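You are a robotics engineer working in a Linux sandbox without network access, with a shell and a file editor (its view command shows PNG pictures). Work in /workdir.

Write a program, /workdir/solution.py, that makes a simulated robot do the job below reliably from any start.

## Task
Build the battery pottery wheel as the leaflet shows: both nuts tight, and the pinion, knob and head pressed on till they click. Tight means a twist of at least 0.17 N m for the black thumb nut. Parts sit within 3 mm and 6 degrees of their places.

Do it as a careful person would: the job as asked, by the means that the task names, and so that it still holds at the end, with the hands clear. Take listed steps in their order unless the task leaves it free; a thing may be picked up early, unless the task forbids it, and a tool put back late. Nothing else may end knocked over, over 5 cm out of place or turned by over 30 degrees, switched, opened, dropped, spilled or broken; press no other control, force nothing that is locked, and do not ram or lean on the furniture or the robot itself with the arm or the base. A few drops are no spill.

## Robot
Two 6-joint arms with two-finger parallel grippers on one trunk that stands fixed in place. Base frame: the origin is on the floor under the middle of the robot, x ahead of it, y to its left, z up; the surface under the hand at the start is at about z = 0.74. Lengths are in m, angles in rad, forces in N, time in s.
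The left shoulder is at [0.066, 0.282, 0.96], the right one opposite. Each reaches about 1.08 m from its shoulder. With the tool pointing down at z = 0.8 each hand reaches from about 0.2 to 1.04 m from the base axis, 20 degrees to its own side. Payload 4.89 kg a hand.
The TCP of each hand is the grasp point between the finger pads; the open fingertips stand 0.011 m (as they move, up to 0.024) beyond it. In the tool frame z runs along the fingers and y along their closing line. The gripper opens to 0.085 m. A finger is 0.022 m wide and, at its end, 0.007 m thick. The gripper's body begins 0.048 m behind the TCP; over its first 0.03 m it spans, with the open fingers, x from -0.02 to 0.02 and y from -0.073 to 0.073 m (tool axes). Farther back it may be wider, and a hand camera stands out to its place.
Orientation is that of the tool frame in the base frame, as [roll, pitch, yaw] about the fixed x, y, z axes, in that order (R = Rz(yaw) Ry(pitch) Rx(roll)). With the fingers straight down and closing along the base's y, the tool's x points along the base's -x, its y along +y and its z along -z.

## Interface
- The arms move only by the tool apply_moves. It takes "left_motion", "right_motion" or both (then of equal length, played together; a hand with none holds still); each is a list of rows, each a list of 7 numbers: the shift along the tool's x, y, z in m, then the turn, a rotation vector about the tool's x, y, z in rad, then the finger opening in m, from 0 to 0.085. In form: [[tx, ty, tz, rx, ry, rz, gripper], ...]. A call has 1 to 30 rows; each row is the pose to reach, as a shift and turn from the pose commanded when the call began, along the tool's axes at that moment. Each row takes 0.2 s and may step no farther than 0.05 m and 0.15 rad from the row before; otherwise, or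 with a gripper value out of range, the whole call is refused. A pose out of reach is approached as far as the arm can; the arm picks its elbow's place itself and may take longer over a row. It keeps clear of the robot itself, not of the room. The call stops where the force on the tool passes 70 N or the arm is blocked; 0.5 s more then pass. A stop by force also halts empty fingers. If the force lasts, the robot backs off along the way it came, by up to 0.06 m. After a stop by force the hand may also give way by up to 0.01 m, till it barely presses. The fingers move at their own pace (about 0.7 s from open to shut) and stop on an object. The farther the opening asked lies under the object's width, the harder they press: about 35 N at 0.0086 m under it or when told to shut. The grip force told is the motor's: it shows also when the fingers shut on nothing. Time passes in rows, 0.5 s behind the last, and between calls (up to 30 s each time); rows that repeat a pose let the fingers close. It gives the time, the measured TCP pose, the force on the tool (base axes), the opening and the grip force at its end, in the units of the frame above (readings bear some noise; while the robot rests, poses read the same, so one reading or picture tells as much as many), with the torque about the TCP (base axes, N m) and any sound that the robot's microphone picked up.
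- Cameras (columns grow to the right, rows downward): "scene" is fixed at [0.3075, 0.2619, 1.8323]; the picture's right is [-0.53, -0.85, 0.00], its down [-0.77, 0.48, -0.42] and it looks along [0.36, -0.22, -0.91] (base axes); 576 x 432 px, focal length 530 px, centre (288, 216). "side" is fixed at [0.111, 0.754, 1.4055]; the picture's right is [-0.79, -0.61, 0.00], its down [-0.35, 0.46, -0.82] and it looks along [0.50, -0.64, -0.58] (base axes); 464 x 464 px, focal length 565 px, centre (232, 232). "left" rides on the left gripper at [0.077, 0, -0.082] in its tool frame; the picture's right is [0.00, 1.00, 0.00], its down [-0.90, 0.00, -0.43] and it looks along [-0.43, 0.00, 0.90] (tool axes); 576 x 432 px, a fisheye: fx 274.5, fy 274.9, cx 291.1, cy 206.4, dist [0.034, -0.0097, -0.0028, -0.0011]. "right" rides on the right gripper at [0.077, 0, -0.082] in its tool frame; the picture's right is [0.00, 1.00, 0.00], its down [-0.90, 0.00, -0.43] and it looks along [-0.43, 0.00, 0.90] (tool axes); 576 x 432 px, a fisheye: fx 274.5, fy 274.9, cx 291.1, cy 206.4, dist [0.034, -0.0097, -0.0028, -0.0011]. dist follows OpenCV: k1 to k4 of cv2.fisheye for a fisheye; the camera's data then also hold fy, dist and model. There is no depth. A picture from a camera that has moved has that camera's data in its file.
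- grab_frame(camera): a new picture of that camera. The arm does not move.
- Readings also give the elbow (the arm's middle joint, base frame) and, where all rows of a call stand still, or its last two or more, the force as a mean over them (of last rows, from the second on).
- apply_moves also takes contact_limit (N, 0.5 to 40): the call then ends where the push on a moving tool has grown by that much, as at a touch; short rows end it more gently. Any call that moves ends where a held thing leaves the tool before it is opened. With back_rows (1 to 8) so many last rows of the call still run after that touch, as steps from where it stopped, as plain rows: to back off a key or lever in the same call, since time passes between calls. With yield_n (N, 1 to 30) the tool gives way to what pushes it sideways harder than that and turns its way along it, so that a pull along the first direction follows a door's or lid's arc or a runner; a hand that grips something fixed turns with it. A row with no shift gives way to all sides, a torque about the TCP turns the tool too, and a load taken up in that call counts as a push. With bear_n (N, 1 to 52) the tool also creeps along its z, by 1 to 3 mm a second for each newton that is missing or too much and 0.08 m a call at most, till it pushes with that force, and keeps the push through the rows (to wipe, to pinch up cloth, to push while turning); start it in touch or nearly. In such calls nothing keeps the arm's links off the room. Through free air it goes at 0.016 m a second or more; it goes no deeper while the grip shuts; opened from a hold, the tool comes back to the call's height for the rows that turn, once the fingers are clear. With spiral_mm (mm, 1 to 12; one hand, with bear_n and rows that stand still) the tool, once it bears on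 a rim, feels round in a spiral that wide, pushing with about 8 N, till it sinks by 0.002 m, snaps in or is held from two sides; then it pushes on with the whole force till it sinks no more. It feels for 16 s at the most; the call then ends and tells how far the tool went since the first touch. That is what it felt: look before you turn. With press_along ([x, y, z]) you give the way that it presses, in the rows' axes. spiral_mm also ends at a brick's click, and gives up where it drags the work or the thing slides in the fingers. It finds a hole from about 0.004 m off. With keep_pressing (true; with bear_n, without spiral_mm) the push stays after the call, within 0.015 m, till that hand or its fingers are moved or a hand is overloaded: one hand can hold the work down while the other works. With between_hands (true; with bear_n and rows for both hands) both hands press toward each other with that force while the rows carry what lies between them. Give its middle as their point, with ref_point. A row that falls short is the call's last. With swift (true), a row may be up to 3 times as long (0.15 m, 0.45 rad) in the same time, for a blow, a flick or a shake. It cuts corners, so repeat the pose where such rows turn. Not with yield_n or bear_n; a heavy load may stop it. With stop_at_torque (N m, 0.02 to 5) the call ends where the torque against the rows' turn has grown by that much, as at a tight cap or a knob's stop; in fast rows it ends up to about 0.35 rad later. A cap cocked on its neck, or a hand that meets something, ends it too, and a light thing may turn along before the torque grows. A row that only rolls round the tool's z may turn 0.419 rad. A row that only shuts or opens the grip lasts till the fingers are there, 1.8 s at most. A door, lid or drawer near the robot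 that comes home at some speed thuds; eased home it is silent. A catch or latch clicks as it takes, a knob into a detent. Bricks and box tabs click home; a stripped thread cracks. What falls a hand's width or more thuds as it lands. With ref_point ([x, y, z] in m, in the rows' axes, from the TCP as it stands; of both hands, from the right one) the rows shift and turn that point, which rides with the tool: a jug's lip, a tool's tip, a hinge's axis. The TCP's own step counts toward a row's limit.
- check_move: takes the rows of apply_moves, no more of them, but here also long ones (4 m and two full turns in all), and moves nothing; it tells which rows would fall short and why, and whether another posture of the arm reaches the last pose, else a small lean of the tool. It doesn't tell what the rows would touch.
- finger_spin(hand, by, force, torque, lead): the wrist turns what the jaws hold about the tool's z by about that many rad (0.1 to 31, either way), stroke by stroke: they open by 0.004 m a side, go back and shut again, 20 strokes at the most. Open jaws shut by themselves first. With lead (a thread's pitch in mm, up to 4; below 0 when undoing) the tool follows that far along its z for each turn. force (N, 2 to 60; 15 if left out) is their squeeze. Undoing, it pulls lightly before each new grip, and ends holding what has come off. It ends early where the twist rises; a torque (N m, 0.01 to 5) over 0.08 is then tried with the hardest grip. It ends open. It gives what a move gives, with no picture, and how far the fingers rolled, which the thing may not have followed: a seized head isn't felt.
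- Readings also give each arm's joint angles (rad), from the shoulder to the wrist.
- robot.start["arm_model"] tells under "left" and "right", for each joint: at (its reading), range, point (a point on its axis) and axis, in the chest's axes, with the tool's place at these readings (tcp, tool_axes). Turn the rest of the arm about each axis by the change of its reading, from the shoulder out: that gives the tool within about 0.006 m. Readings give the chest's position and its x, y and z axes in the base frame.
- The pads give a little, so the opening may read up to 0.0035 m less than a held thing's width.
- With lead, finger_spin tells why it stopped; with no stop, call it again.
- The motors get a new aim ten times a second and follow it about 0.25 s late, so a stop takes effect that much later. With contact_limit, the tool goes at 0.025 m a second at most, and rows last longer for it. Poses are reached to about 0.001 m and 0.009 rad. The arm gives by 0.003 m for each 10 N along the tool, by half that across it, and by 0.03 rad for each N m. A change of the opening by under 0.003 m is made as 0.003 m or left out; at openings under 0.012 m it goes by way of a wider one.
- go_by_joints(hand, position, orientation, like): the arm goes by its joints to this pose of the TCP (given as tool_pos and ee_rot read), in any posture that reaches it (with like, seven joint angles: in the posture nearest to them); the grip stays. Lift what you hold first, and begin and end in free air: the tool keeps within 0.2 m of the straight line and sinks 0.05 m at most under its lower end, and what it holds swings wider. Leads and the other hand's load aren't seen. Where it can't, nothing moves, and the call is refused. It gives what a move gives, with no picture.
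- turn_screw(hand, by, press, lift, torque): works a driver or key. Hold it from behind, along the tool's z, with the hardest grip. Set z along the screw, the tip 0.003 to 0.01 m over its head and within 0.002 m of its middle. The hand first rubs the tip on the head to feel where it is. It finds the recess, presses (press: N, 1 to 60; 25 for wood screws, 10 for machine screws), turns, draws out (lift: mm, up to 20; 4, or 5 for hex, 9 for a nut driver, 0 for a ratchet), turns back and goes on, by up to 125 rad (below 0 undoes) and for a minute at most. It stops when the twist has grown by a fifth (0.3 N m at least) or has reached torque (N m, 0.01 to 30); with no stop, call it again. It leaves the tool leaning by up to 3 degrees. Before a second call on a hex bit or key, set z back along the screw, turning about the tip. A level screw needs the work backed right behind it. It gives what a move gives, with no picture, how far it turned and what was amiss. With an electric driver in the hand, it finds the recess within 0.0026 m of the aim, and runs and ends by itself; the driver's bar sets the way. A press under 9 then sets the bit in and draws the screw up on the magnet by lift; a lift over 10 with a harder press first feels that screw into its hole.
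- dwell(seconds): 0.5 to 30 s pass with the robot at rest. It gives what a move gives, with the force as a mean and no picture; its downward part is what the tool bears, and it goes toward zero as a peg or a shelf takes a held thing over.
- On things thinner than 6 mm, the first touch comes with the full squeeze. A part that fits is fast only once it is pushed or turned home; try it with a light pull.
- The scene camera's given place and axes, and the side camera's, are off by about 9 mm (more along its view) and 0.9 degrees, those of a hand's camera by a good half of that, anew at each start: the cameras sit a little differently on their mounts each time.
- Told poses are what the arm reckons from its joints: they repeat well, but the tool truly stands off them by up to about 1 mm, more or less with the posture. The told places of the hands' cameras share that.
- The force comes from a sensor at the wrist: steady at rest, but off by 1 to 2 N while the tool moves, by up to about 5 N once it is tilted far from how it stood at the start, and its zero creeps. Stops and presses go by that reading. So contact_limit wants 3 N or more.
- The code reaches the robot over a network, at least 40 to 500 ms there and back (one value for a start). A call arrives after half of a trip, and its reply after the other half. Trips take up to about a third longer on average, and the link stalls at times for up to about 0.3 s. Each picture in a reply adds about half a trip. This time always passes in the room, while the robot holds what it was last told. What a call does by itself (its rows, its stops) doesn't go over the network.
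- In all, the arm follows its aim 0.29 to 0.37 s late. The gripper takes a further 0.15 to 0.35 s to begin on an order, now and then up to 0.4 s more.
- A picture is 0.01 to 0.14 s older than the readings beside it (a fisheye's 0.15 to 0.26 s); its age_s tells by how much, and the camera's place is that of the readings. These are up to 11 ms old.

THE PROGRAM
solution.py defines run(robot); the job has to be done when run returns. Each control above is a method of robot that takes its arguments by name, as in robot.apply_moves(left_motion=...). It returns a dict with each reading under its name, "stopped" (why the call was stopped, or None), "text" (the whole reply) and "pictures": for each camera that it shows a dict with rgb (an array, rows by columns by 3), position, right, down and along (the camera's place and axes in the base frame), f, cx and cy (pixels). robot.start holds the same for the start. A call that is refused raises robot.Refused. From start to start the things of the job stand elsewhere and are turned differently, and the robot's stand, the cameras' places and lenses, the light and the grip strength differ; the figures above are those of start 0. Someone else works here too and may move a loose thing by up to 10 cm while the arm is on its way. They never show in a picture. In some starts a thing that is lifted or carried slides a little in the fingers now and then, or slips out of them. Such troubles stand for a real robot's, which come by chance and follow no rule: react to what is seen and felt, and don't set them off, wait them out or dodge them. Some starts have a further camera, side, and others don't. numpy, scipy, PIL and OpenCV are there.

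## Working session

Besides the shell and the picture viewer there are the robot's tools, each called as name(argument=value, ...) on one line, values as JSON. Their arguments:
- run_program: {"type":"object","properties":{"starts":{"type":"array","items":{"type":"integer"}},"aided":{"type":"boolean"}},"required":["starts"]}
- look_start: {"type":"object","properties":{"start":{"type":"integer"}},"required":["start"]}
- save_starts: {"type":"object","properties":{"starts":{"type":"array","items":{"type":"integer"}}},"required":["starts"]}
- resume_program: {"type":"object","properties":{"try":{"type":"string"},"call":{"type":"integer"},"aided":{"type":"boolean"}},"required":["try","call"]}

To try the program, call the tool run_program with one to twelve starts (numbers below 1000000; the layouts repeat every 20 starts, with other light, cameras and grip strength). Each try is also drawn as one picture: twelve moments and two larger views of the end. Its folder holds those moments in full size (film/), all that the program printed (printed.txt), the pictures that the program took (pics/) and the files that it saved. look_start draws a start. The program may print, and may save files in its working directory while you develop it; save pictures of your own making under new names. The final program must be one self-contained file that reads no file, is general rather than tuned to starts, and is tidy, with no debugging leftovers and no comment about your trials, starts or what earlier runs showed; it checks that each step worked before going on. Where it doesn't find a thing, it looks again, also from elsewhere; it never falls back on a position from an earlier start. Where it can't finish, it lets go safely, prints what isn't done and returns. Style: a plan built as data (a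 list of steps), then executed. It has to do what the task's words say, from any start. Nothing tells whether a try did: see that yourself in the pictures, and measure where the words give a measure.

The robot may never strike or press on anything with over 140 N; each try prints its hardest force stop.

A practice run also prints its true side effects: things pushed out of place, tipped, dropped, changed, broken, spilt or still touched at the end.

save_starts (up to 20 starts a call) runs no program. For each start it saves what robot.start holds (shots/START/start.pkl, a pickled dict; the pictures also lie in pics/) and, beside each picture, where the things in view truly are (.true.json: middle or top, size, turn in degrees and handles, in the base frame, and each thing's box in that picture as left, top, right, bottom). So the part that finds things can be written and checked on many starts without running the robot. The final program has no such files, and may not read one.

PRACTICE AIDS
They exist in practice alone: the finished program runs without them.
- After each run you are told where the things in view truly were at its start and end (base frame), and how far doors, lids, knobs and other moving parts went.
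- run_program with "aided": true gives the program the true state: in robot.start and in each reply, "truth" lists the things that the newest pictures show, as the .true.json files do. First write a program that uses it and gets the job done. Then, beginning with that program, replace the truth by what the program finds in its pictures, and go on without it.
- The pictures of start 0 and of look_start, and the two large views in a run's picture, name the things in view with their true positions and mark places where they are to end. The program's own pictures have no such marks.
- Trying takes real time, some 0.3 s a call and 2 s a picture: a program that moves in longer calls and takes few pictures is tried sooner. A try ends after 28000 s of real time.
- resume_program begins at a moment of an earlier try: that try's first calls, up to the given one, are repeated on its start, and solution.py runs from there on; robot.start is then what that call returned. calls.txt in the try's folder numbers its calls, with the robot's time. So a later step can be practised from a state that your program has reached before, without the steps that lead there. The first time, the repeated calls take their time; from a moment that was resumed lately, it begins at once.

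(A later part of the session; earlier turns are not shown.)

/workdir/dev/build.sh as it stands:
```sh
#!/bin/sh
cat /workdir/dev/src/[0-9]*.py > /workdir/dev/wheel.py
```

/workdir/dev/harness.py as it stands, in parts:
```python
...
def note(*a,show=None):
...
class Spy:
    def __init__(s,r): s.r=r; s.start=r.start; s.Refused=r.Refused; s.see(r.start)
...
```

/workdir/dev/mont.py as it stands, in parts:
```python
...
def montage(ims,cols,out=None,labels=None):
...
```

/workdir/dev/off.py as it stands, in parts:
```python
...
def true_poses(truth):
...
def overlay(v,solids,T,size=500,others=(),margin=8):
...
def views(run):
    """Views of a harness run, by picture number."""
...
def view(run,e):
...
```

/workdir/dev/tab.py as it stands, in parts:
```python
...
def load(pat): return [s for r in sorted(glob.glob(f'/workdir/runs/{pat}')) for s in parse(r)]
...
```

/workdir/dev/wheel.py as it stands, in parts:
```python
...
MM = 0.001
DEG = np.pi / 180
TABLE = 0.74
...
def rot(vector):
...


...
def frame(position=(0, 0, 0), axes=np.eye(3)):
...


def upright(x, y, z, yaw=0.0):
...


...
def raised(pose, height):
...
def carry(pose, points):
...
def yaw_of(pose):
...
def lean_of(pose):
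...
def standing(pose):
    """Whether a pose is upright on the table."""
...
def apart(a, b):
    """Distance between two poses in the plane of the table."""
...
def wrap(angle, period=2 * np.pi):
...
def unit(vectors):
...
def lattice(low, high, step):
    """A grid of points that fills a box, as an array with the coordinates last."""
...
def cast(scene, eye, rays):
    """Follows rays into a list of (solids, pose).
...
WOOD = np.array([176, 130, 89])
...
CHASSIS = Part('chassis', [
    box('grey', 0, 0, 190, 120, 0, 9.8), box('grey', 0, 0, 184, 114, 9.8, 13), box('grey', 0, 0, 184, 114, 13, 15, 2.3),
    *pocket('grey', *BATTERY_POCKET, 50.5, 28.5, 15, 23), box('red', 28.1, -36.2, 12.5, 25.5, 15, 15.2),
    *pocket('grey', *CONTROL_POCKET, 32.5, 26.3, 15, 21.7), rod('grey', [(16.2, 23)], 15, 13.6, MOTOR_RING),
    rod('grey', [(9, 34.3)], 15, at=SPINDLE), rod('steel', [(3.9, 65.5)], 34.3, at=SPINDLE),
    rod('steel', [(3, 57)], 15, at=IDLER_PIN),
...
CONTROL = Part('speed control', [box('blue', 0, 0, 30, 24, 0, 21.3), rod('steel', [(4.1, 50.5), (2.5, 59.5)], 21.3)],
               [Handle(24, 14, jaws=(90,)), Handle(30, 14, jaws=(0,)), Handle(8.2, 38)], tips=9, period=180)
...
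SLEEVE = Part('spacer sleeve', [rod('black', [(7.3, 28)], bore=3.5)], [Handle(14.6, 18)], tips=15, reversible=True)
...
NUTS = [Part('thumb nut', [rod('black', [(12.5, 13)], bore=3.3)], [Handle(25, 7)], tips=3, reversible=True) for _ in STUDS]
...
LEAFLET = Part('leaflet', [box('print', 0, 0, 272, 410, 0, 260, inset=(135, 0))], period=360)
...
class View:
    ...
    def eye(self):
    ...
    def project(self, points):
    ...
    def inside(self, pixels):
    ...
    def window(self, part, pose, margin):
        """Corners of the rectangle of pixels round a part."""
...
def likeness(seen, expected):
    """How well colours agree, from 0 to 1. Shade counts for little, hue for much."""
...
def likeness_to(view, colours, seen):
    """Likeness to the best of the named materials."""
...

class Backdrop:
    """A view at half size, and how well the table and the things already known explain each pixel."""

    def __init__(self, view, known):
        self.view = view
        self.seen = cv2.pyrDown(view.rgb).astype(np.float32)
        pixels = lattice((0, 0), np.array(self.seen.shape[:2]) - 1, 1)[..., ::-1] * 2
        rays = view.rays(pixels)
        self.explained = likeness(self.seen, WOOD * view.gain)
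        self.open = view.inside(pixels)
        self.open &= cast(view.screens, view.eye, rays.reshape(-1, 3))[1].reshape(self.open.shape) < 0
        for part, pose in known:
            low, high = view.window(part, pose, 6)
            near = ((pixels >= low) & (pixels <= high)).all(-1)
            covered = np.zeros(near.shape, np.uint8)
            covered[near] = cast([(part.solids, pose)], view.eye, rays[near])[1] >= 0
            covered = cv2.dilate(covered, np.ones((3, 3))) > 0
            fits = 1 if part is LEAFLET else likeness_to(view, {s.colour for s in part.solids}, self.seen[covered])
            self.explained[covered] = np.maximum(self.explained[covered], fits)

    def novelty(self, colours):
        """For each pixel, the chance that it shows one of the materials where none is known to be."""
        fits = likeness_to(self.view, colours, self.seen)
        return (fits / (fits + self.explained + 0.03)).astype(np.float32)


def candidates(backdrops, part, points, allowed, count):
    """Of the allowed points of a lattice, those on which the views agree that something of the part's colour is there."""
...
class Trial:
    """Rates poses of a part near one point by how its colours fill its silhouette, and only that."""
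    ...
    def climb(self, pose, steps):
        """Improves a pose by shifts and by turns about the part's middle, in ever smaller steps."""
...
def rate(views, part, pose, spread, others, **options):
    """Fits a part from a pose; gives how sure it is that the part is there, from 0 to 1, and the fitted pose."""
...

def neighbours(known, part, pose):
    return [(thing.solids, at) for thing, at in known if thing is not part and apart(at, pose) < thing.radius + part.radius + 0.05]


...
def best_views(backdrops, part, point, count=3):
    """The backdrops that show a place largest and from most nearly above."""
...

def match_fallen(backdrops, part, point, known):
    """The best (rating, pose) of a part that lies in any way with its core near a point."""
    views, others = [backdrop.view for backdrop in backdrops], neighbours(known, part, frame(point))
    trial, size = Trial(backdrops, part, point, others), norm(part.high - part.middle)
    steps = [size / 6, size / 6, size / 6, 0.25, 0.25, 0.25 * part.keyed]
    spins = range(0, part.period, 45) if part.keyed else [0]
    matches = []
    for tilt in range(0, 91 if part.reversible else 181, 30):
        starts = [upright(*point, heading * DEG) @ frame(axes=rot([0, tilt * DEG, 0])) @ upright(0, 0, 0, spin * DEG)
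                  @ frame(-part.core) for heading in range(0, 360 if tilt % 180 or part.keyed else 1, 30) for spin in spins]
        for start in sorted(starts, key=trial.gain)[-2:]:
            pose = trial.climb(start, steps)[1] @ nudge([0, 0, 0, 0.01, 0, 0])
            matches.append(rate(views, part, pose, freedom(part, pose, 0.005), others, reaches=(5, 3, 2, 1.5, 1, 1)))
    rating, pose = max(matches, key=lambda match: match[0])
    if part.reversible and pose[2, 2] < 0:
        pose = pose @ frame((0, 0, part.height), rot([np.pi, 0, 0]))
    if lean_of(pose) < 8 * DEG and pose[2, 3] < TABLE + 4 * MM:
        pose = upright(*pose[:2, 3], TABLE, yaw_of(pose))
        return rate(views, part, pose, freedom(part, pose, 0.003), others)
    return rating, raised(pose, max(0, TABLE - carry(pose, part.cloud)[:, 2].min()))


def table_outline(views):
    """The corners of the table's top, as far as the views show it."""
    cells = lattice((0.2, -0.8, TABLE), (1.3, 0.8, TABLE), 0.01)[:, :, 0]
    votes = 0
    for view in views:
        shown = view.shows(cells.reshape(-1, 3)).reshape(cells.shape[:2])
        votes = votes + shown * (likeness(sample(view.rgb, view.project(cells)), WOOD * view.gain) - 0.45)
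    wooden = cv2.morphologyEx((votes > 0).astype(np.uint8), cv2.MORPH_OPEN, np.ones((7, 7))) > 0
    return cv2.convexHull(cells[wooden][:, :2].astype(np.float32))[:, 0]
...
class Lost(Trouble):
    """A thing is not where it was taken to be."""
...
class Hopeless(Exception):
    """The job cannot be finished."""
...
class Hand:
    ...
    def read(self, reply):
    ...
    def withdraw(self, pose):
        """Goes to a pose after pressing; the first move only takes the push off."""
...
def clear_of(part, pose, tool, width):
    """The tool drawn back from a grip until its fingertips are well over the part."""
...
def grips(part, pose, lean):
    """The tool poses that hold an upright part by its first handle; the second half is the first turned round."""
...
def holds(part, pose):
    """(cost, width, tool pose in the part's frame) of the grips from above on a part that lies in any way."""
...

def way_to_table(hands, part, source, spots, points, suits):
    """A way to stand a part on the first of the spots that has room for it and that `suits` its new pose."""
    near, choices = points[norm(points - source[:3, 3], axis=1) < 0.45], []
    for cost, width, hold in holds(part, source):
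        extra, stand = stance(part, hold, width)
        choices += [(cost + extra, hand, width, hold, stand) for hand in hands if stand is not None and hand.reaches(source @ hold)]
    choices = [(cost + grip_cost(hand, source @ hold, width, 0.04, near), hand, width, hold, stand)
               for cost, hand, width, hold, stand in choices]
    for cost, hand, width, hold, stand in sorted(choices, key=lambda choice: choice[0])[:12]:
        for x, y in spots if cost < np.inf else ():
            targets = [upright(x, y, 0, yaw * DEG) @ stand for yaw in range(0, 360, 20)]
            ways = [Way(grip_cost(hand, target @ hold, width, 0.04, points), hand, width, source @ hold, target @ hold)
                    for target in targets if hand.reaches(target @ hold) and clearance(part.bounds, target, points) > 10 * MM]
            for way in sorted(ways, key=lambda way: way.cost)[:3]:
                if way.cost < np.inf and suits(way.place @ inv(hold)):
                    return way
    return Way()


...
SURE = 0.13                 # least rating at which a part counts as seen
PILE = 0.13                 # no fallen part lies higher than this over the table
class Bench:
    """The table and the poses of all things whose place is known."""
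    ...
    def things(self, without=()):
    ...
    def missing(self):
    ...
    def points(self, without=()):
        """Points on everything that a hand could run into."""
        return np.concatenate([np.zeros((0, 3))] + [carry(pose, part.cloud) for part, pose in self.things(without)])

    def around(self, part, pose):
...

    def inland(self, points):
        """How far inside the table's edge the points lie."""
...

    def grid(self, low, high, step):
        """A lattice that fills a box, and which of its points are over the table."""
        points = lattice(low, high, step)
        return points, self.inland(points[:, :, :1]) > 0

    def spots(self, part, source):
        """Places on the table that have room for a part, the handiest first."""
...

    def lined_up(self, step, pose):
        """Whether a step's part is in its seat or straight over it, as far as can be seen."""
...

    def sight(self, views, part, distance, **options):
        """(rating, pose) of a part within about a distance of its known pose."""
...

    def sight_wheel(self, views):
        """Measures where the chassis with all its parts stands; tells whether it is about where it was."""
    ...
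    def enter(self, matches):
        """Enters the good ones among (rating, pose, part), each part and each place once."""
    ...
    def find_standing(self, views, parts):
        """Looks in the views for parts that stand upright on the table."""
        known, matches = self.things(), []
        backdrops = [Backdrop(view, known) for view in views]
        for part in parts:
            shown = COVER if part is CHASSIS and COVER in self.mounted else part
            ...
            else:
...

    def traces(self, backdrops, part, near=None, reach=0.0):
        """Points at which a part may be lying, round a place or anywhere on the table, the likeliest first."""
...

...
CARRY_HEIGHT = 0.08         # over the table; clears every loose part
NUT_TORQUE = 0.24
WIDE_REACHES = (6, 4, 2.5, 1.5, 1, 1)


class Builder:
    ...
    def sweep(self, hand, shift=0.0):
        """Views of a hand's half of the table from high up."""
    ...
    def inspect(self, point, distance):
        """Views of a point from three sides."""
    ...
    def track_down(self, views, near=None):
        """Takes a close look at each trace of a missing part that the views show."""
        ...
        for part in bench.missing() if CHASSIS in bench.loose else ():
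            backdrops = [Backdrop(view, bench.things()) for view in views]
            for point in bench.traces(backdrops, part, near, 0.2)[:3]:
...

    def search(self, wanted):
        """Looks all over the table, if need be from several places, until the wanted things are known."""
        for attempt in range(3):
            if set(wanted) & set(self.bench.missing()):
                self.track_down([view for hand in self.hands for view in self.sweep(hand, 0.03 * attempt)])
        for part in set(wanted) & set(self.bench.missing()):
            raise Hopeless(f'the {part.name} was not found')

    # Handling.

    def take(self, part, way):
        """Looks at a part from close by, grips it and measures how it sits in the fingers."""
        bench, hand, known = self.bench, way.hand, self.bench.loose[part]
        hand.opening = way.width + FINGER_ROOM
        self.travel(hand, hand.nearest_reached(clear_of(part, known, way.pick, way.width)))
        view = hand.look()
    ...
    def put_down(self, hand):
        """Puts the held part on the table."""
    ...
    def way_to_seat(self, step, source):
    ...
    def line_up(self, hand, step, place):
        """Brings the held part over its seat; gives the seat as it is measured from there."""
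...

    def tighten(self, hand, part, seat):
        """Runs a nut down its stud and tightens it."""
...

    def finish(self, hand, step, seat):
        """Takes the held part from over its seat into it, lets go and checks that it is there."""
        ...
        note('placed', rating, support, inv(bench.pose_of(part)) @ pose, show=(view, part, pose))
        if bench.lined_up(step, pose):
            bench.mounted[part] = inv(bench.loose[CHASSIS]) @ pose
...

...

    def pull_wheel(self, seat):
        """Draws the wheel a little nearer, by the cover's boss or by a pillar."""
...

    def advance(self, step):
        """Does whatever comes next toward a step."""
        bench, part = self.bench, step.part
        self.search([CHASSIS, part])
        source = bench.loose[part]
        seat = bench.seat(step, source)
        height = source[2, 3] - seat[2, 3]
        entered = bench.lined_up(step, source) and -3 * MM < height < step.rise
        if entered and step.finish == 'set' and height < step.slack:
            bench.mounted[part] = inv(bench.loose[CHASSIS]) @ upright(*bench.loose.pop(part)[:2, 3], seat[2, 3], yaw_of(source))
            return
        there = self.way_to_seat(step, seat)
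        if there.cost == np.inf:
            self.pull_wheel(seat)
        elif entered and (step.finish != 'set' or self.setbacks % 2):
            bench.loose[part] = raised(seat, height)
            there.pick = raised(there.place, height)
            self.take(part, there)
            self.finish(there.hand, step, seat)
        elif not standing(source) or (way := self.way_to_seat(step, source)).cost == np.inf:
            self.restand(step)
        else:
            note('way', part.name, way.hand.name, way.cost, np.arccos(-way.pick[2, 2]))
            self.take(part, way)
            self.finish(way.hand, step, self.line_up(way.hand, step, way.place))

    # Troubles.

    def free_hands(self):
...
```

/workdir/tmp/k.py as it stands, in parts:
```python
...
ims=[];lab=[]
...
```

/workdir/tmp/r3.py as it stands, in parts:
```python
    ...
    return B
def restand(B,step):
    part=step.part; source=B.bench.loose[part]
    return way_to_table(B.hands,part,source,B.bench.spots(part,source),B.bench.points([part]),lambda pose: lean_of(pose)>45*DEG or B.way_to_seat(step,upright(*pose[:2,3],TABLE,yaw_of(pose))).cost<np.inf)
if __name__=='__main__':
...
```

```bash
cd /workdir && grep -A70 "way speed knob" runs/011_start5/notes.txt | grep -v "truth in\|load\|held" | cut -c1-150 | tail -n +10 | head -44; grep -c "contact_limit': 15" runs/011_start5/calls.log;  grep "contact_limit': 15" runs/011_start5/calls.log | cut -c1-170
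```

```text
[195 431s p65] chassis 0.63 [-1. -0.8 0. 0. 0. 3.2]
[202 444s p66] chassis 0.63 [ 0.3 -0.9 0. 0. 0. -14.5]
[202 444s p66] way thumb nut right 8.80 0
[205 454s p67] see thumb nut 0.53 [0.9 0.9 0. 0. 0. 0. ]
[210 463s p69] chassis 0.55 [ 1.5 0.8 0. 0. 0. -3.7]
[212 466s p70] chassis 0.55 [-0. 0.1 0. 0. 0. 0.1]
[214 470s p70] down [ 0.4 0.1 6.3 -4.3 -0.8 0.1]
[215 535s p70] spun 18.50 None 0.00435
[216 598s p70] spun 15.71 None 0.00425
[217 633s p70] spun 3.54 the twist at the wrist rose to the torque asked for 0.00365
[219 635s p70] TROUBLE the thumb nut is not where it should be
[228 650s p73] chassis 0.50 [ 0.9 -0. 0. 0. 0. 4.3]
[228 650s p73] trace thumb nut [857.3 19.1 822. ]
[235 667s p76] identify [853.8 18.6 828. ] thumb nut 0.25 [852.9 18.3 805.1 22.1 169.7 -3.1]
[235 667s p76] found thumb nut 0.25 [852.9 18.3 805.1 22.1 169.7 -3.1]
[235 667s p76] relay thumb nut left 0.025 0.19 10.00 [626.7 76.7 767.8]
[238 684s p77] see thumb nut 0.35 [ -0. -0.1 0.9 -18.2 -187.8 0. ]
[242 693s p78] TROUBLE the thumb nut is not where it should be
[251 708s p81] chassis 0.01839 [-2.7 -0.9 0. 0. 0. 33.2]
[251 708s p81] gone chassis
[251 708s p81] gone thumb nut
[251 708s p81] found chassis 0.38 [ 573.6 32.7 740.  0.  0. -208.4]
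[251 708s p81] trace thumb nut [663.9 59.6 819. ]
[258 726s p84] identify [663.4 59.1 822. ] thumb nut 0.50 [660.6 59.6 805.2 -8.2 -46.1 -73.6]
[258 726s p84] found thumb nut 0.50 [660.6 59.6 805.2 -8.2 -46.1 -73.6]
[258 726s p84] trace thumb nut [531.9 146.6 864. ]
[265 744s p87] identify [561.4 104.1 771. ] thumb nut 0 [561. 95.6 758.4 20.6 229.1 -1.4]
[265 744s p87] trace thumb nut [531.9 116.6 870. ]
[272 761s p90] identify [567.4 104.1 777. ] thumb nut 0 [560.9 95.1 763.6 170.2 42.9 5.6]
[272 761s p90] trace thumb nut [531.9 119.6 777. ]
[279 778s p93] identify [531.4 161.1 870. ] thumb nut 0.003474 [ 524.6 170.3 885.6 -62.5 1029.5 1216.5]
[281 784s p94] see thumb nut 0.35 [-0.7 -0.5 0. 0. 0. -0. ]
[285 790s p95] down [ 0.5 -0.3 -0.1 4.4 -2.1 4.1]
[286 806s p95] spun 1.06 the twist at the wrist rose to the torque asked for 0.0003661
[289 808s p96] chassis 0.06955 [ -0.1 0.5 0. 0. 0. -19.2]
[289 808s p96] TROUBLE the chassis is not where it should be
[298 823s p99] found chassis 0.39 [ 569.1 43.8 740.  0.  0. -419.5]
[298 823s p99] trace thumb nut [559.6 129.7 867. ]
[305 840s p102] identify [544.1 132.2 768. ] thumb nut 0 [539.6 128.7 747.3 509.9 155.1 -20.6]
[305 840s p102] trace thumb nut [547.6 132.7 834. ]
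[312 857s p105] identify [550.1 129.2 774. ] thumb nut 0 [539.8 128.2 751.3 420. 195.1 0.6]
[312 857s p105] trace thumb nut [652.6 63.7 870. ]
[319 874s p108] identify [661.1 51.2 819. ] thumb nut 0.01483 [ 660.1 52.2 806.1 80.9 -6.7 -2155.8]
[336 906s p116] chassis 0.45 [-0.9 -0.6 0. 0. 0. -1.7]
1
[198 438.9] apply_moves left {'left_motion': 1, 'contact_limit': 15} p=[0.7343, -0.0213, 0.8332] F=[5.2, -2.6, 0.0] M=[0.03, -0.1, -0.14] w=0.0361 g=28.2 [] []
```

```bash
cd /workdir && cat > tmp/e.py <<'E'
import sys; sys.path.insert(0,'/workdir/tmp')
from k import *
E=views('011_start0')
for n in (56,57,58):
    v=view('011_start0',E[n]); c=v.project(np.array([0.56,0.12,0.76])).astype(int); x,y=max(c[0]-120,0),max(c[1]-120,0)
    ims.append(cv2.resize(v.rgb[y:y+240,x:x+240],(480,480),interpolation=cv2.INTER_CUBIC))
E=views('011_start2')
for n in (20,21,22):
    v=view('011_start2',E[n]); ims.append(overlay(v,CONTROL.solids,true_poses(v.truth)[CONTROL],480,margin=40))
montage(ims,3,'tmp/a.png')
E
python tmp/e.py
```

```text
(no output)
```

View /workdir/tmp/a.png

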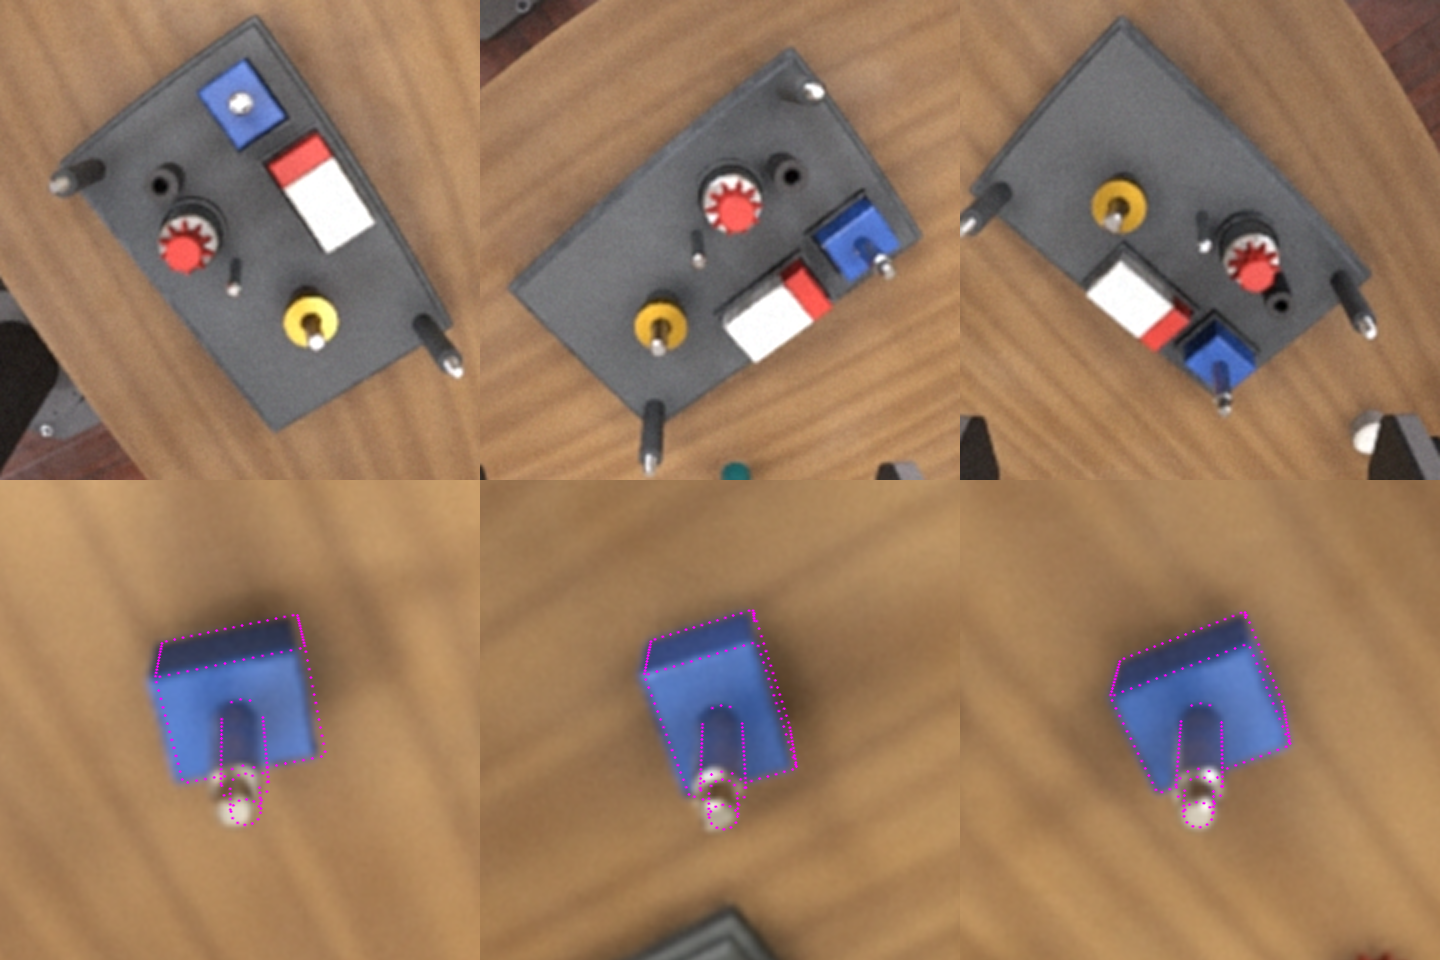

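```bash
cd /workdir && cat > tmp/ed.py <<'E'
def sub(path,a,b,n=1):
    path=path if '/' in path else __import__('glob').glob(f'/workdir/dev/src/{path}*')[0]
    s=open(path).read(); assert s.count(a)>=1,(path,a); open(path,'w').write(s.replace(a,b) if n==0 else s.replace(a,b,n))
def between(path,a,b,new):
    path=path if '/' in path else __import__('glob').glob(f'/workdir/dev/src/{path}*')[0]
    s=open(path).read(); i=s.index(a); j=s.index(b,i) if b else len(s); open(path,'w').write(s[:i]+new+s[j:])
E
python - <<'E'
import sys; sys.path.insert(0,'/workdir/tmp')
from ed import *
between('40','    def __init__(self, view, known):','    def novelty(','''    def __init__(self, view, known, table):
        self.view = view
        self.seen = cv2.pyrDown(view.rgb).astype(np.float32)
        pixels = lattice((0, 0), np.array(self.seen.shape[:2]) - 1, 1)[..., ::-1] * 2
        rays = view.rays(pixels)
        self.explained = likeness(self.seen, WOOD * view.gain)
        self.open = inland(table, view.eye + rays * (TABLE - view.eye[2]) / np.minimum(rays[..., 2:], -1e-6)) > 0
        for part, pose in known:
            low, high = view.window(part, pose, 6)
            near = ((pixels >= low) & (pixels <= high)).all(-1)
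            which, level = np.full(near.shape, -1), np.zeros(near.shape)
            _, which[near], level[near] = cast([(part.solids, pose)], view.eye, rays[near])
            covered, fits = maximum_filter(which >= 0, 3), np.ones(near.shape)
            if part is not LEAFLET:
                fits[covered] = likeness_to(view, {solid.colour for solid in part.solids}, self.seen[covered])
            # A dark part stands out from the chassis only if the plate's even grey is taken strictly.
            plate = ~maximum_filter((which != 2) | (level < 0.99), 3)
            if part is CHASSIS and plate.any():
                fits[plate] = 3 * likeness(self.seen[plate], np.median(self.seen[plate], axis=0)) ** 2
            self.explained[covered] = np.maximum(self.explained, fits)[covered]
            self.open |= covered
        self.open &= view.inside(pixels) & (cast(view.screens, view.eye, rays.reshape(-1, 3))[1].reshape(self.open.shape) < 0)

''')
between('40','def match_fallen(','def table_outline(','''def match_fallen(backdrops, part, point, known):
    """The best (rating, pose) of a part that rests in any way with its core near a point."""
    chosen, others = best_views(backdrops, part, point), neighbours(known, part, frame(point))
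    views, ground = [backdrop.view for backdrop in chosen], cKDTree(cloud_of(known))
    trial, size = Trial(chosen, part, point, others), norm(part.high - part.middle)
    spins = range(0, part.period, 45) if part.keyed else [0]
    matches = []
    for tilt in (0, 15, 40, 65, 90, 120, 150, 180)[:5 if part.reversible else None]:
        free = np.array([1, 1, 1, tilt > 0, tilt > 0, part.period > 0])
        starts = [upright(*point, heading * DEG) @ frame(axes=rot([0, tilt * DEG, 0])) @ upright(0, 0, 0, spin * DEG)
                  @ frame(-part.core) for heading in range(0, 360 if tilt % 180 or part.keyed else 1, 30) for spin in spins]
        for start in sorted(starts, key=trial.gain)[-2:]:
            pose = trial.climb(start, free * [size / 6, size / 6, size / 6, 0.25, 0.25, 0.25 * part.keyed])[1]
            rating, pose = rate(views, part, pose, free * np.repeat([0.005, 0.15], 3), others, reaches=(5, 3, 2, 1.5, 1, 1))
            cloud = carry(pose, part.cloud)
            gap = min(cloud[:, 2].min() - TABLE, max(0, ground.query(cloud)[0].min() - 3 * MM))
            matches.append((rating * np.exp(-(gap / 0.005) ** 2) * (1.3 if tilt == 0 else 1), pose))
    rating, pose = max(matches, key=lambda match: match[0])
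    if part.reversible and pose[2, 2] < 0:
        pose = pose @ frame((0, 0, part.height), rot([np.pi, 0, 0]))
    if lean_of(pose) < 8 * DEG and pose[2, 3] < TABLE + 4 * MM:
        return rating, upright(*pose[:2, 3], TABLE, yaw_of(pose))
    return rating, raised(pose, max(0, TABLE - carry(pose, part.cloud)[:, 2].min()))


''')
sub('40','def neighbours(known','''def cloud_of(things):
    return np.concatenate([np.zeros((0, 3))] + [carry(pose, part.cloud) for part, pose in things])


def neighbours(known''')
sub('40','class Backdrop:','''def inland(corners, points):
    """How far inside a convex, counter-clockwise outline the points lie."""
    inward = unit(np.roll(corners, -1, 0) - corners) @ [[0, 1], [-1, 0]]
    return (points[..., :2] @ inward.T - (corners * inward).sum(1)).min(-1)


class Backdrop:''')
between('65','    def inland(','    def grid(','')
sub('65','self.inland(','inland(self.table, ',0)
sub('65',"return np.concatenate([np.zeros((0, 3))] + [carry(pose, part.cloud) for part, pose in self.things(without)])","return cloud_of(self.things(without))")
sub('65','''    def grid(self''','''    def backdrops(self, views):
        return [Backdrop(view, self.things(), self.table) for view in views]

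    def grid(self''')
sub('65','''        known, matches = self.things(), []
        backdrops = [Backdrop(view, known) for view in views]
''','''        known, backdrops, matches = self.things(), self.backdrops(views), []
''')
between('65','    def traces(',None,'''    def traces(self, views, part, count, near=None, reach=0.0):
        """(rating, pose) of a part in any pose at the likeliest points round a place or anywhere on the table."""
        known, backdrops = self.things(), self.backdrops(views)
        low, high = (self.table.min(0), self.table.max(0)) if near is None else (near - reach, near + reach)
        step, size = max(3 * MM, part.radius / 10, (high - low).max() / 180), norm(part.high - part.middle)
        points, allowed = self.grid((*low, TABLE + 4 * MM), (*high, TABLE + PILE), step)
        distance = cKDTree(self.points([LEAFLET])).query(points, distance_upper_bound=size)[0]
        allowed = allowed & (distance > 4 * MM) & (np.minimum(distance, points[..., 2] - TABLE) < size)
        points = [point for point in candidates(backdrops, part, points, allowed, 3 * count) if not covered(point, known)]
        matches = [match_fallen(backdrops, part, point, known) for point in points[:count]]
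        note('traces', part.name, *[x for point, match in zip(points, matches) for x in (point * 1000, match[0])])
        return sorted(matches, key=lambda match: -match[0])

    def identify(self, views, part, near):
        """Looks in close views of a place for a part, or another missing one of its colour."""
        alike = {other.name: other for other in [*self.missing(), part] if other.colour == part.colour}
        self.enter([(*match, other) for other in alike.values()
                    for match in self.traces(views, other, 2, near, 0.02 + part.radius)[:1]])


''')
between('70','            backdrops = [Backdrop(view, bench.things())','    def search(','''            for rating, pose in bench.traces(views, part, 5, near, 0.2)[:2] if part not in bench.loose else ():
                if rating > SURE / 10 and part not in bench.loose:
                    point = carry(pose, part.core)
                    bench.identify(self.inspect(point, 0.085 + part.radius), part, point[:2])

''')
E
sh dev/build.sh; cat > tmp/f.py <<'E'
import sys; sys.path.insert(0,'/workdir/tmp')
from k import *
import harness
def bench_at(run,ns,part):
    E=views(run); V=[view(run,E[n]) for n in ns]; b=Bench(); b.table=table_outline([view(run,E[n]) for n in range(1,15)])
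    tr={}
    for n in range(1,max(ns)+1): tr.update({(t['name'] if 'nut' not in t['name'] else ('nut',round(t['centre'][0],2),round(t['centre'][1],2))):t for t in E[n]['truth'] or []})
    now={t['name']:t for v in V for t in v.truth}
    for t in tr.values():
        for p,T in true_poses([t]).items():
            if p.name!=part.name and (p.name!='thumb nut'): b.loose[p]=T
    b.loose[CHASSIS][2,3]=TABLE; b.sight_wheel(V)
    t=[t for t in now.values() if part.name in t['name']]
    return b,V,t
def test(run,ns,part,near=None,reach=0.2,count=5):
    wheel.note=lambda *a,**k: None
    b,V,t=bench_at(run,ns,part)
    wheel.note=lambda *a,**k: print('  ',*map(harness.fmt,a))
    t0=time.time(); near=None if reach is None else np.array(t[0]['centre'][:2])+0.01
    M=b.traces(V,part,count,near,reach or 0)
    if M:
        r,T=M[0]; print(run,ns,part.name,f'{r:.2f} middle',carry(T,part.middle)*1000,f'lean {np.degrees(lean_of(T)):.0f} true',[(x['centre'],x.get('tilt')) for x in t],f'{time.time()-t0:.0f}s',flush=True)
        return [overlay(v,part.solids,T,200,b.around(part,T),margin=12) for v in V[:3]]
    return []
if __name__=='__main__':
    ims+=test('011_start0',(56,57,58),SLEEVE)
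    ims+=test('011_start0',range(68,76),SLEEVE,reach=None)
    ims+=test('011_start2',(17,18,19),CONTROL)
    ims+=test('011_start2',(20,21,22),CONTROL,reach=0.04,count=2)
    ims+=test('011_start5',(74,75,76),NUTS[0],reach=0.04,count=2)
    montage(ims,6,'tmp/a.png')
E
python tmp/f.py
```

```text
   traces spacer sleeve [424. 44. 747.] 0.001941 [424. 107. 744.] 0.0006901 [427. 20. 756.] 0.003219 [424. 92. 744.] 0.0006963 [424. 65. 744.] 0.0005158
011_start0 (56, 57, 58) spacer sleeve 0.00 middle [424.88  18.71 751.82] lean 69 true [([0.545, 0.162, 0.77], 0)] 9s
   traces spacer sleeve [ 583.9 -251.6 744. ] 0.08155 [ 452.8 -251.6 744. ] 0.04779 [852.7 299.1 750.6] 0.004759 [878.9 102.4 757.1] 0.004747 [911.7 -22.1 757.1] 8.59e-07
011_start0 range(68, 76) spacer sleeve 0.08 middle [ 578.22 -253.04  749.08] lean 82 true [([0.545, 0.162, 0.77], 0)] 6s
   traces speed control [579. 72. 744.] 0.58
011_start2 (17, 18, 19) speed control 0.58 middle [579.44  72.86 769.75] lean 0 true [([0.58, 0.073, 0.77], 0)] 6s
   traces speed control [580. 73. 750.] 0.42
011_start2 (20, 21, 22) speed control 0.42 middle [579.18  72.75 769.75] lean 0 true [([0.58, 0.073, 0.77], 0)] 5s
   traces thumb nut [856. 18. 825.] 0.51
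011_start5 (74, 75, 76) thumb nut 0.51 middle [854.09  18.17 811.18] lean 0 true [([0.853, 0.018, 0.811], 0)] 3s
```

```bash
cd /workdir && python - <<'E'
import sys; sys.path.insert(0,'/workdir/tmp')
from ed import *
sub('40','np.minimum(rays[..., 2:], -1e-6)) > 0','np.minimum(rays[..., 2:], -1e-6)) > 0.008')
sub('/workdir/tmp/f.py',"if p.name!=part.name and (p.name!='thumb nut'): b.loose[p]=T","if p.name!=part.name: b.loose[NUTS[1] if p in b.loose else p]=T")
E
sh dev/build.sh; cat > tmp/e.py <<'E'
import sys; sys.path.insert(0,'/workdir/tmp')
from f import *
ims+=test('011_start0',(56,57,58),SLEEVE)
ims+=test('011_start0',range(68,76),SLEEVE,reach=None)
b,V,t=bench_at('011_start0',(56,57,58),SLEEVE)
for B in b.backdrops(V):
    c=(B.view.project(np.array([0.56,0.12,0.76]))/2).astype(int); x,y=max(c[0]-60,0),max(c[1]-60,0)
    ims.append(cv2.resize((B.novelty(['black'])*B.open*255).astype(np.uint8)[y:y+120,x:x+120],(200,200)))
montage(ims,3,'tmp/a.png')
E
python tmp/e.py
```

```text
   traces spacer sleeve [544. 161. 780.] 0.24 [604. 155. 777.] 0.001211 [610. 206. 759.] 5.447e-05 [586. 128. 768.] 0.003287 [589. 152. 768.] 0.001302
011_start0 (56, 57, 58) spacer sleeve 0.24 middle [544.92 162.71 768.35] lean 0 true [([0.545, 0.162, 0.77], 0)] 11s
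   traces spacer sleeve [852.7 299.1 750.6] 0.004759 [878.9 102.4 757.1] 0.004747 [911.7 -22.1 757.1] 8.59e-07 [872.3 181.1 757.1] 0.009101 [911.7 23.8 757.1] 0.008402
011_start0 range(68, 76) spacer sleeve 0.01 middle [883.15 181.29 756.  ] lean 42 true [([0.545, 0.162, 0.77], 0)] 6s
   chassis 0.45 [ 0.4 -0.2 0. 0. 0. -2.9]
```

View /workdir/tmp/a.png

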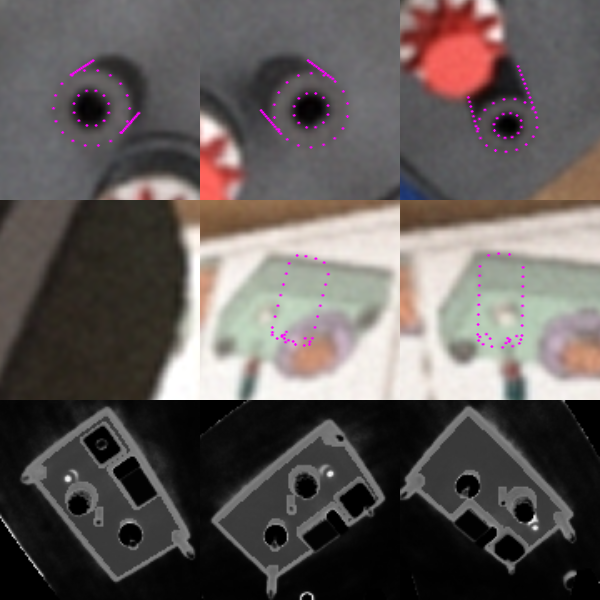

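```bash
cd /workdir && python - <<'E'
import sys; sys.path.insert(0,'/workdir/tmp')
from ed import *
between('70','    def search(','    # Handling.','''    def search(self, wanted):
        """Looks all over the table and on the wheel, if need be from several places, until the wanted things are known."""
        bench = self.bench
        for attempt in range(4):
            if not set(wanted) & set(bench.missing()):
                return
            if attempt == 1 and CHASSIS in bench.loose:
                middle = bench.loose[CHASSIS][:3, 3]
                self.track_down(self.inspect(middle, 0.17), middle[:2])
            else:
                self.track_down([view for hand in self.hands for view in self.sweep(hand, 0.02 * attempt)])
        for part in set(wanted) & set(bench.missing()):
            raise Hopeless(f'the {part.name} was not found')

''')
between('70','    def tighten(','    def finish(','''    def spin(self, hand, turn):
        """Turns a nut by the fingers; gives how far they rolled."""
        hand.read(self.robot.finger_spin(hand=hand.name, by=turn, force=20, lead=float(np.sign(turn)),
                                         torque=NUT_TORQUE if turn > 0 else 2 * NUT_TORQUE))
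        hand.pose = hand.measured
        note('spun', hand.reply['fingers rolled'], hand.reply['stopped'], hand.width, hand.reply[f'{hand.name}_finger_force'])
        return abs(float(hand.reply['fingers rolled']))

    def tighten(self, hand, part, seat):
        """Runs a nut down its stud and tightens it."""
        width, hand.load, rolled = hand.load.width, None, 0
        while rolled < 2 * NUT_RUN:
            rolled += self.spin(hand, 25)
            if hand.reply['stopped']:
                break
        tight = 'torque asked for' in hand.reply['text'] and rolled > 0.65 * NUT_RUN
        hand.opening = hand.width
        hand.withdraw(clear_of(part, seat, hand.pose, width))
        if not tight:
            raise Lost(part, seat)

    def unscrew(self, hand):
        """Takes the gripped nut off its stud."""
        load, hand.load = hand.load, None
        for _ in range(4):
            self.spin(hand, -25)
            if hand.width < load.width + 2 * MM:
                hand.load = load
                return
        hand.opening = hand.width
        raise Hopeless('a nut is stuck on its stud')

''')
sub('70','NUT_TORQUE = 0.24\n','NUT_TORQUE = 0.24\nNUT_RUN = 38                # rad that a nut turns from the top of its stud until it is tight\n')
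between('70','    def restand(','    def pull_wheel(','''    def restand(self, step, on_stud):
        """Stands a part up at a place from which a hand can take it to its seat."""
        bench, part, source = self.bench, step.part, self.bench.loose[step.part]

        def suits(pose):
            return lean_of(pose) > 45 * DEG or self.way_to_seat(step, upright(*pose[:2, 3], TABLE, yaw_of(pose))).cost < np.inf

        choices = ([(0, part.handles[0].width * MM, hold) for hold in grips(part, np.eye(4), 0)] if on_stud
                   else holds(part, source))
        way = way_to_table(self.hands, part, source, choices, bench.spots(part, source), bench.points([part]), suits)
        if way.cost == np.inf:
            raise Hopeless(f'no hand can take the {part.name} to its place')
        note('relay', part.name, way.hand.name, way.width, np.degrees(np.arccos(-way.pick[2, 2])), np.degrees(np.arccos(-way.place[2, 2])), way.place[:3, 3] * 1000)
        self.take(part, way)
        way.hand.load.place = way.place
        if on_stud:
            self.unscrew(way.hand)
        self.put_down(way.hand)

''')
between('70','    def advance(','    # Troubles.','''    def advance(self, step):
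        """Does whatever comes next toward a step."""
        bench, part = self.bench, step.part
        self.search([CHASSIS, part])
        source = bench.loose[part]
        seat = bench.seat(step, source)
        height = source[2, 3] - seat[2, 3]
        entered = bench.lined_up(step, source, 4 * MM, 20 * DEG) and -4 * MM < height < step.rise
        if entered:
            bench.loose[part] = raised(seat, height)
        there = self.way_to_seat(step, seat)
        if entered and step.finish == 'set' and height < step.slack and bench.lined_up(step, source, 2.5 * MM, 6 * DEG):
            del bench.loose[part]
            bench.mounted[part] = inv(bench.loose[CHASSIS]) @ seat
        elif there.cost == np.inf:
            self.pull_wheel(seat)
        elif entered and (step.finish == 'click' or step.finish == 'set' and self.setbacks % 2):
            there.pick = raised(there.place, height)
            self.take(part, there)
            self.finish(there.hand, step, seat)
        elif not standing(source) or (way := self.way_to_seat(step, source)).cost == np.inf:
            self.restand(step, entered and step.finish == 'tighten')
        else:
            note('way', part.name, way.hand.name, way.cost, np.arccos(-way.pick[2, 2]))
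            self.take(part, way)
            self.finish(way.hand, step, self.line_up(way.hand, step, way.place))

''')
between('65','    def lined_up(','    def sight(','''    def lined_up(self, step, pose, distance, lean):
        """Whether a step's part is in its seat or straight over it, within a distance and a lean."""
        seat = self.seat(step, pose)
        turned = step.part.keyed and abs(wrap(yaw_of(pose) - yaw_of(seat))) > 4 * DEG
        return apart(pose, seat) < distance and lean_of(pose) < lean and not turned

''')
sub('70',"if bench.lined_up(step, pose):","if bench.lined_up(step, pose, 2.5 * MM, DEG):")
sub('60',"def way_to_table(hands, part, source, spots, points, suits):","def way_to_table(hands, part, source, usable, spots, points, suits):")
sub('60','"""A way to stand a part on the first of the spots that has room for it and that `suits` its new pose."""','"""A way to put a part, by one of the usable holds, on the first spot that has room and at which its pose `suits`."""')
sub('60',"in holds(part, source):","in usable:")
sub('/workdir/tmp/r3.py',"part,source,B.bench.spots","part,source,holds(part,source),B.bench.spots")
E
sh dev/build.sh; python dev/tab.py '011*' placed:0 placed:1 down:2 | cut -c1-120; grep -h "felt\|pressed\|onto" runs/011_start9/notes.txt | cut -c1-90 | tr '\n' ';'
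```

```text
-- placed:0
d control  .44 .38 .37
tery pack  .67 .66 .53
motor      .14 .00 .20
pinion     .33 .38 .42
t bearing  .48 .47 .26
er sleeve  .00 .12
dler gear  .49 .50
ndle gear  .34 .43
cover      .50 .54
peed knob  .19 .24
thumb nut  .35 .41
slip pan   .41
heel head  .58
uide post  .21
guide arm  .24
-- placed:1
d control  0.6 0.5 0.6
tery pack  0.8 0.8 0.8
motor      0.4 0.5 0.5
pinion     0.4 0.4 0.5
t bearing  0.7 0.6 0.6
er sleeve  0.3 0.5
dler gear  0.6 0.6
ndle gear  0.5 0.6
cover      0.6 0.6
peed knob  0.4 0.4
thumb nut  0.6 0.7
slip pan   0.6
heel head  0.7
uide post  0.5
guide arm  0.4
-- down:2
d control  0.4 -0.2 3.3
tery pack  1.8 -0.6 -0.1
motor      4.6 0.2 0.1
pinion     1.1 6.1 7.1
t bearing  0.1 0.1 -0.2
er sleeve  -0.1 40.1
dler gear  -0.1 -0.1
ndle gear  -0.2 -0.3
cover      0.1 0.5
peed knob  0.8 5.7
thumb nut  6.3 6.0 6.6
slip pan   0.3
heel head  7.1
uide post  0.4
guide arm  0.3
[54 140s p20] felt [ 0.2 0.9 -0.4 0.3 -1.1 1.3];[120 252s p43] onto [-0.6 -0.3 0. 0. 0. 0. ];[123 256s p43] felt [-0.3 -0.5 6.9 -0.9 4.6 -1. ];[124 256s p44] felt [-0.3 -0.5 6.9 -0.9 4.6 -1. ];[125 259s p44] felt [-0.1 -0. 1.4 1.8 -1.1 -6. ];[126 261s p44] pressed snap;[158 315s p54] felt [ 0. 0.9 32.9 -0.5 -5.5 0.9];[159 315s p55] felt [ 0. 0.9 32.9 -0.5 -5.5 0.9];[160 322s p55] felt [ -1.2 2.8 -0.1 -10.5 -9.5 1.9];[222 426s p75] onto [0.2 0.1 0. 0. 0. 0. ];[225 431s p75] felt [-0.1 -0.5 0.4 -0.5 -0.9 -0.5];[226 433s p75] pressed snap;[275 831s p90] onto [ 0.2 0.1 0. 0. 0. -1.9];[290 855s p95] onto [-0.2 0. 0. 0. 0. -0. ];[293 860s p95] felt [-0.2 -0.3 6.3 -0.2 1.9 -1.2];[294 860s p96] felt [-0.2 -0.3 6.3 -0.2 1.9 -1.2];[295 878s p96] felt [ 0.7 0.5 3.5 -12.3 1.2 11.8];[296 880s p96] pressed snap;[309 898s p101] onto [-0.1 0. 0. 0. 0. 1.5];[324 922s p106] onto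 [0.3 0.1 0. 0. 0. 0. ];
```

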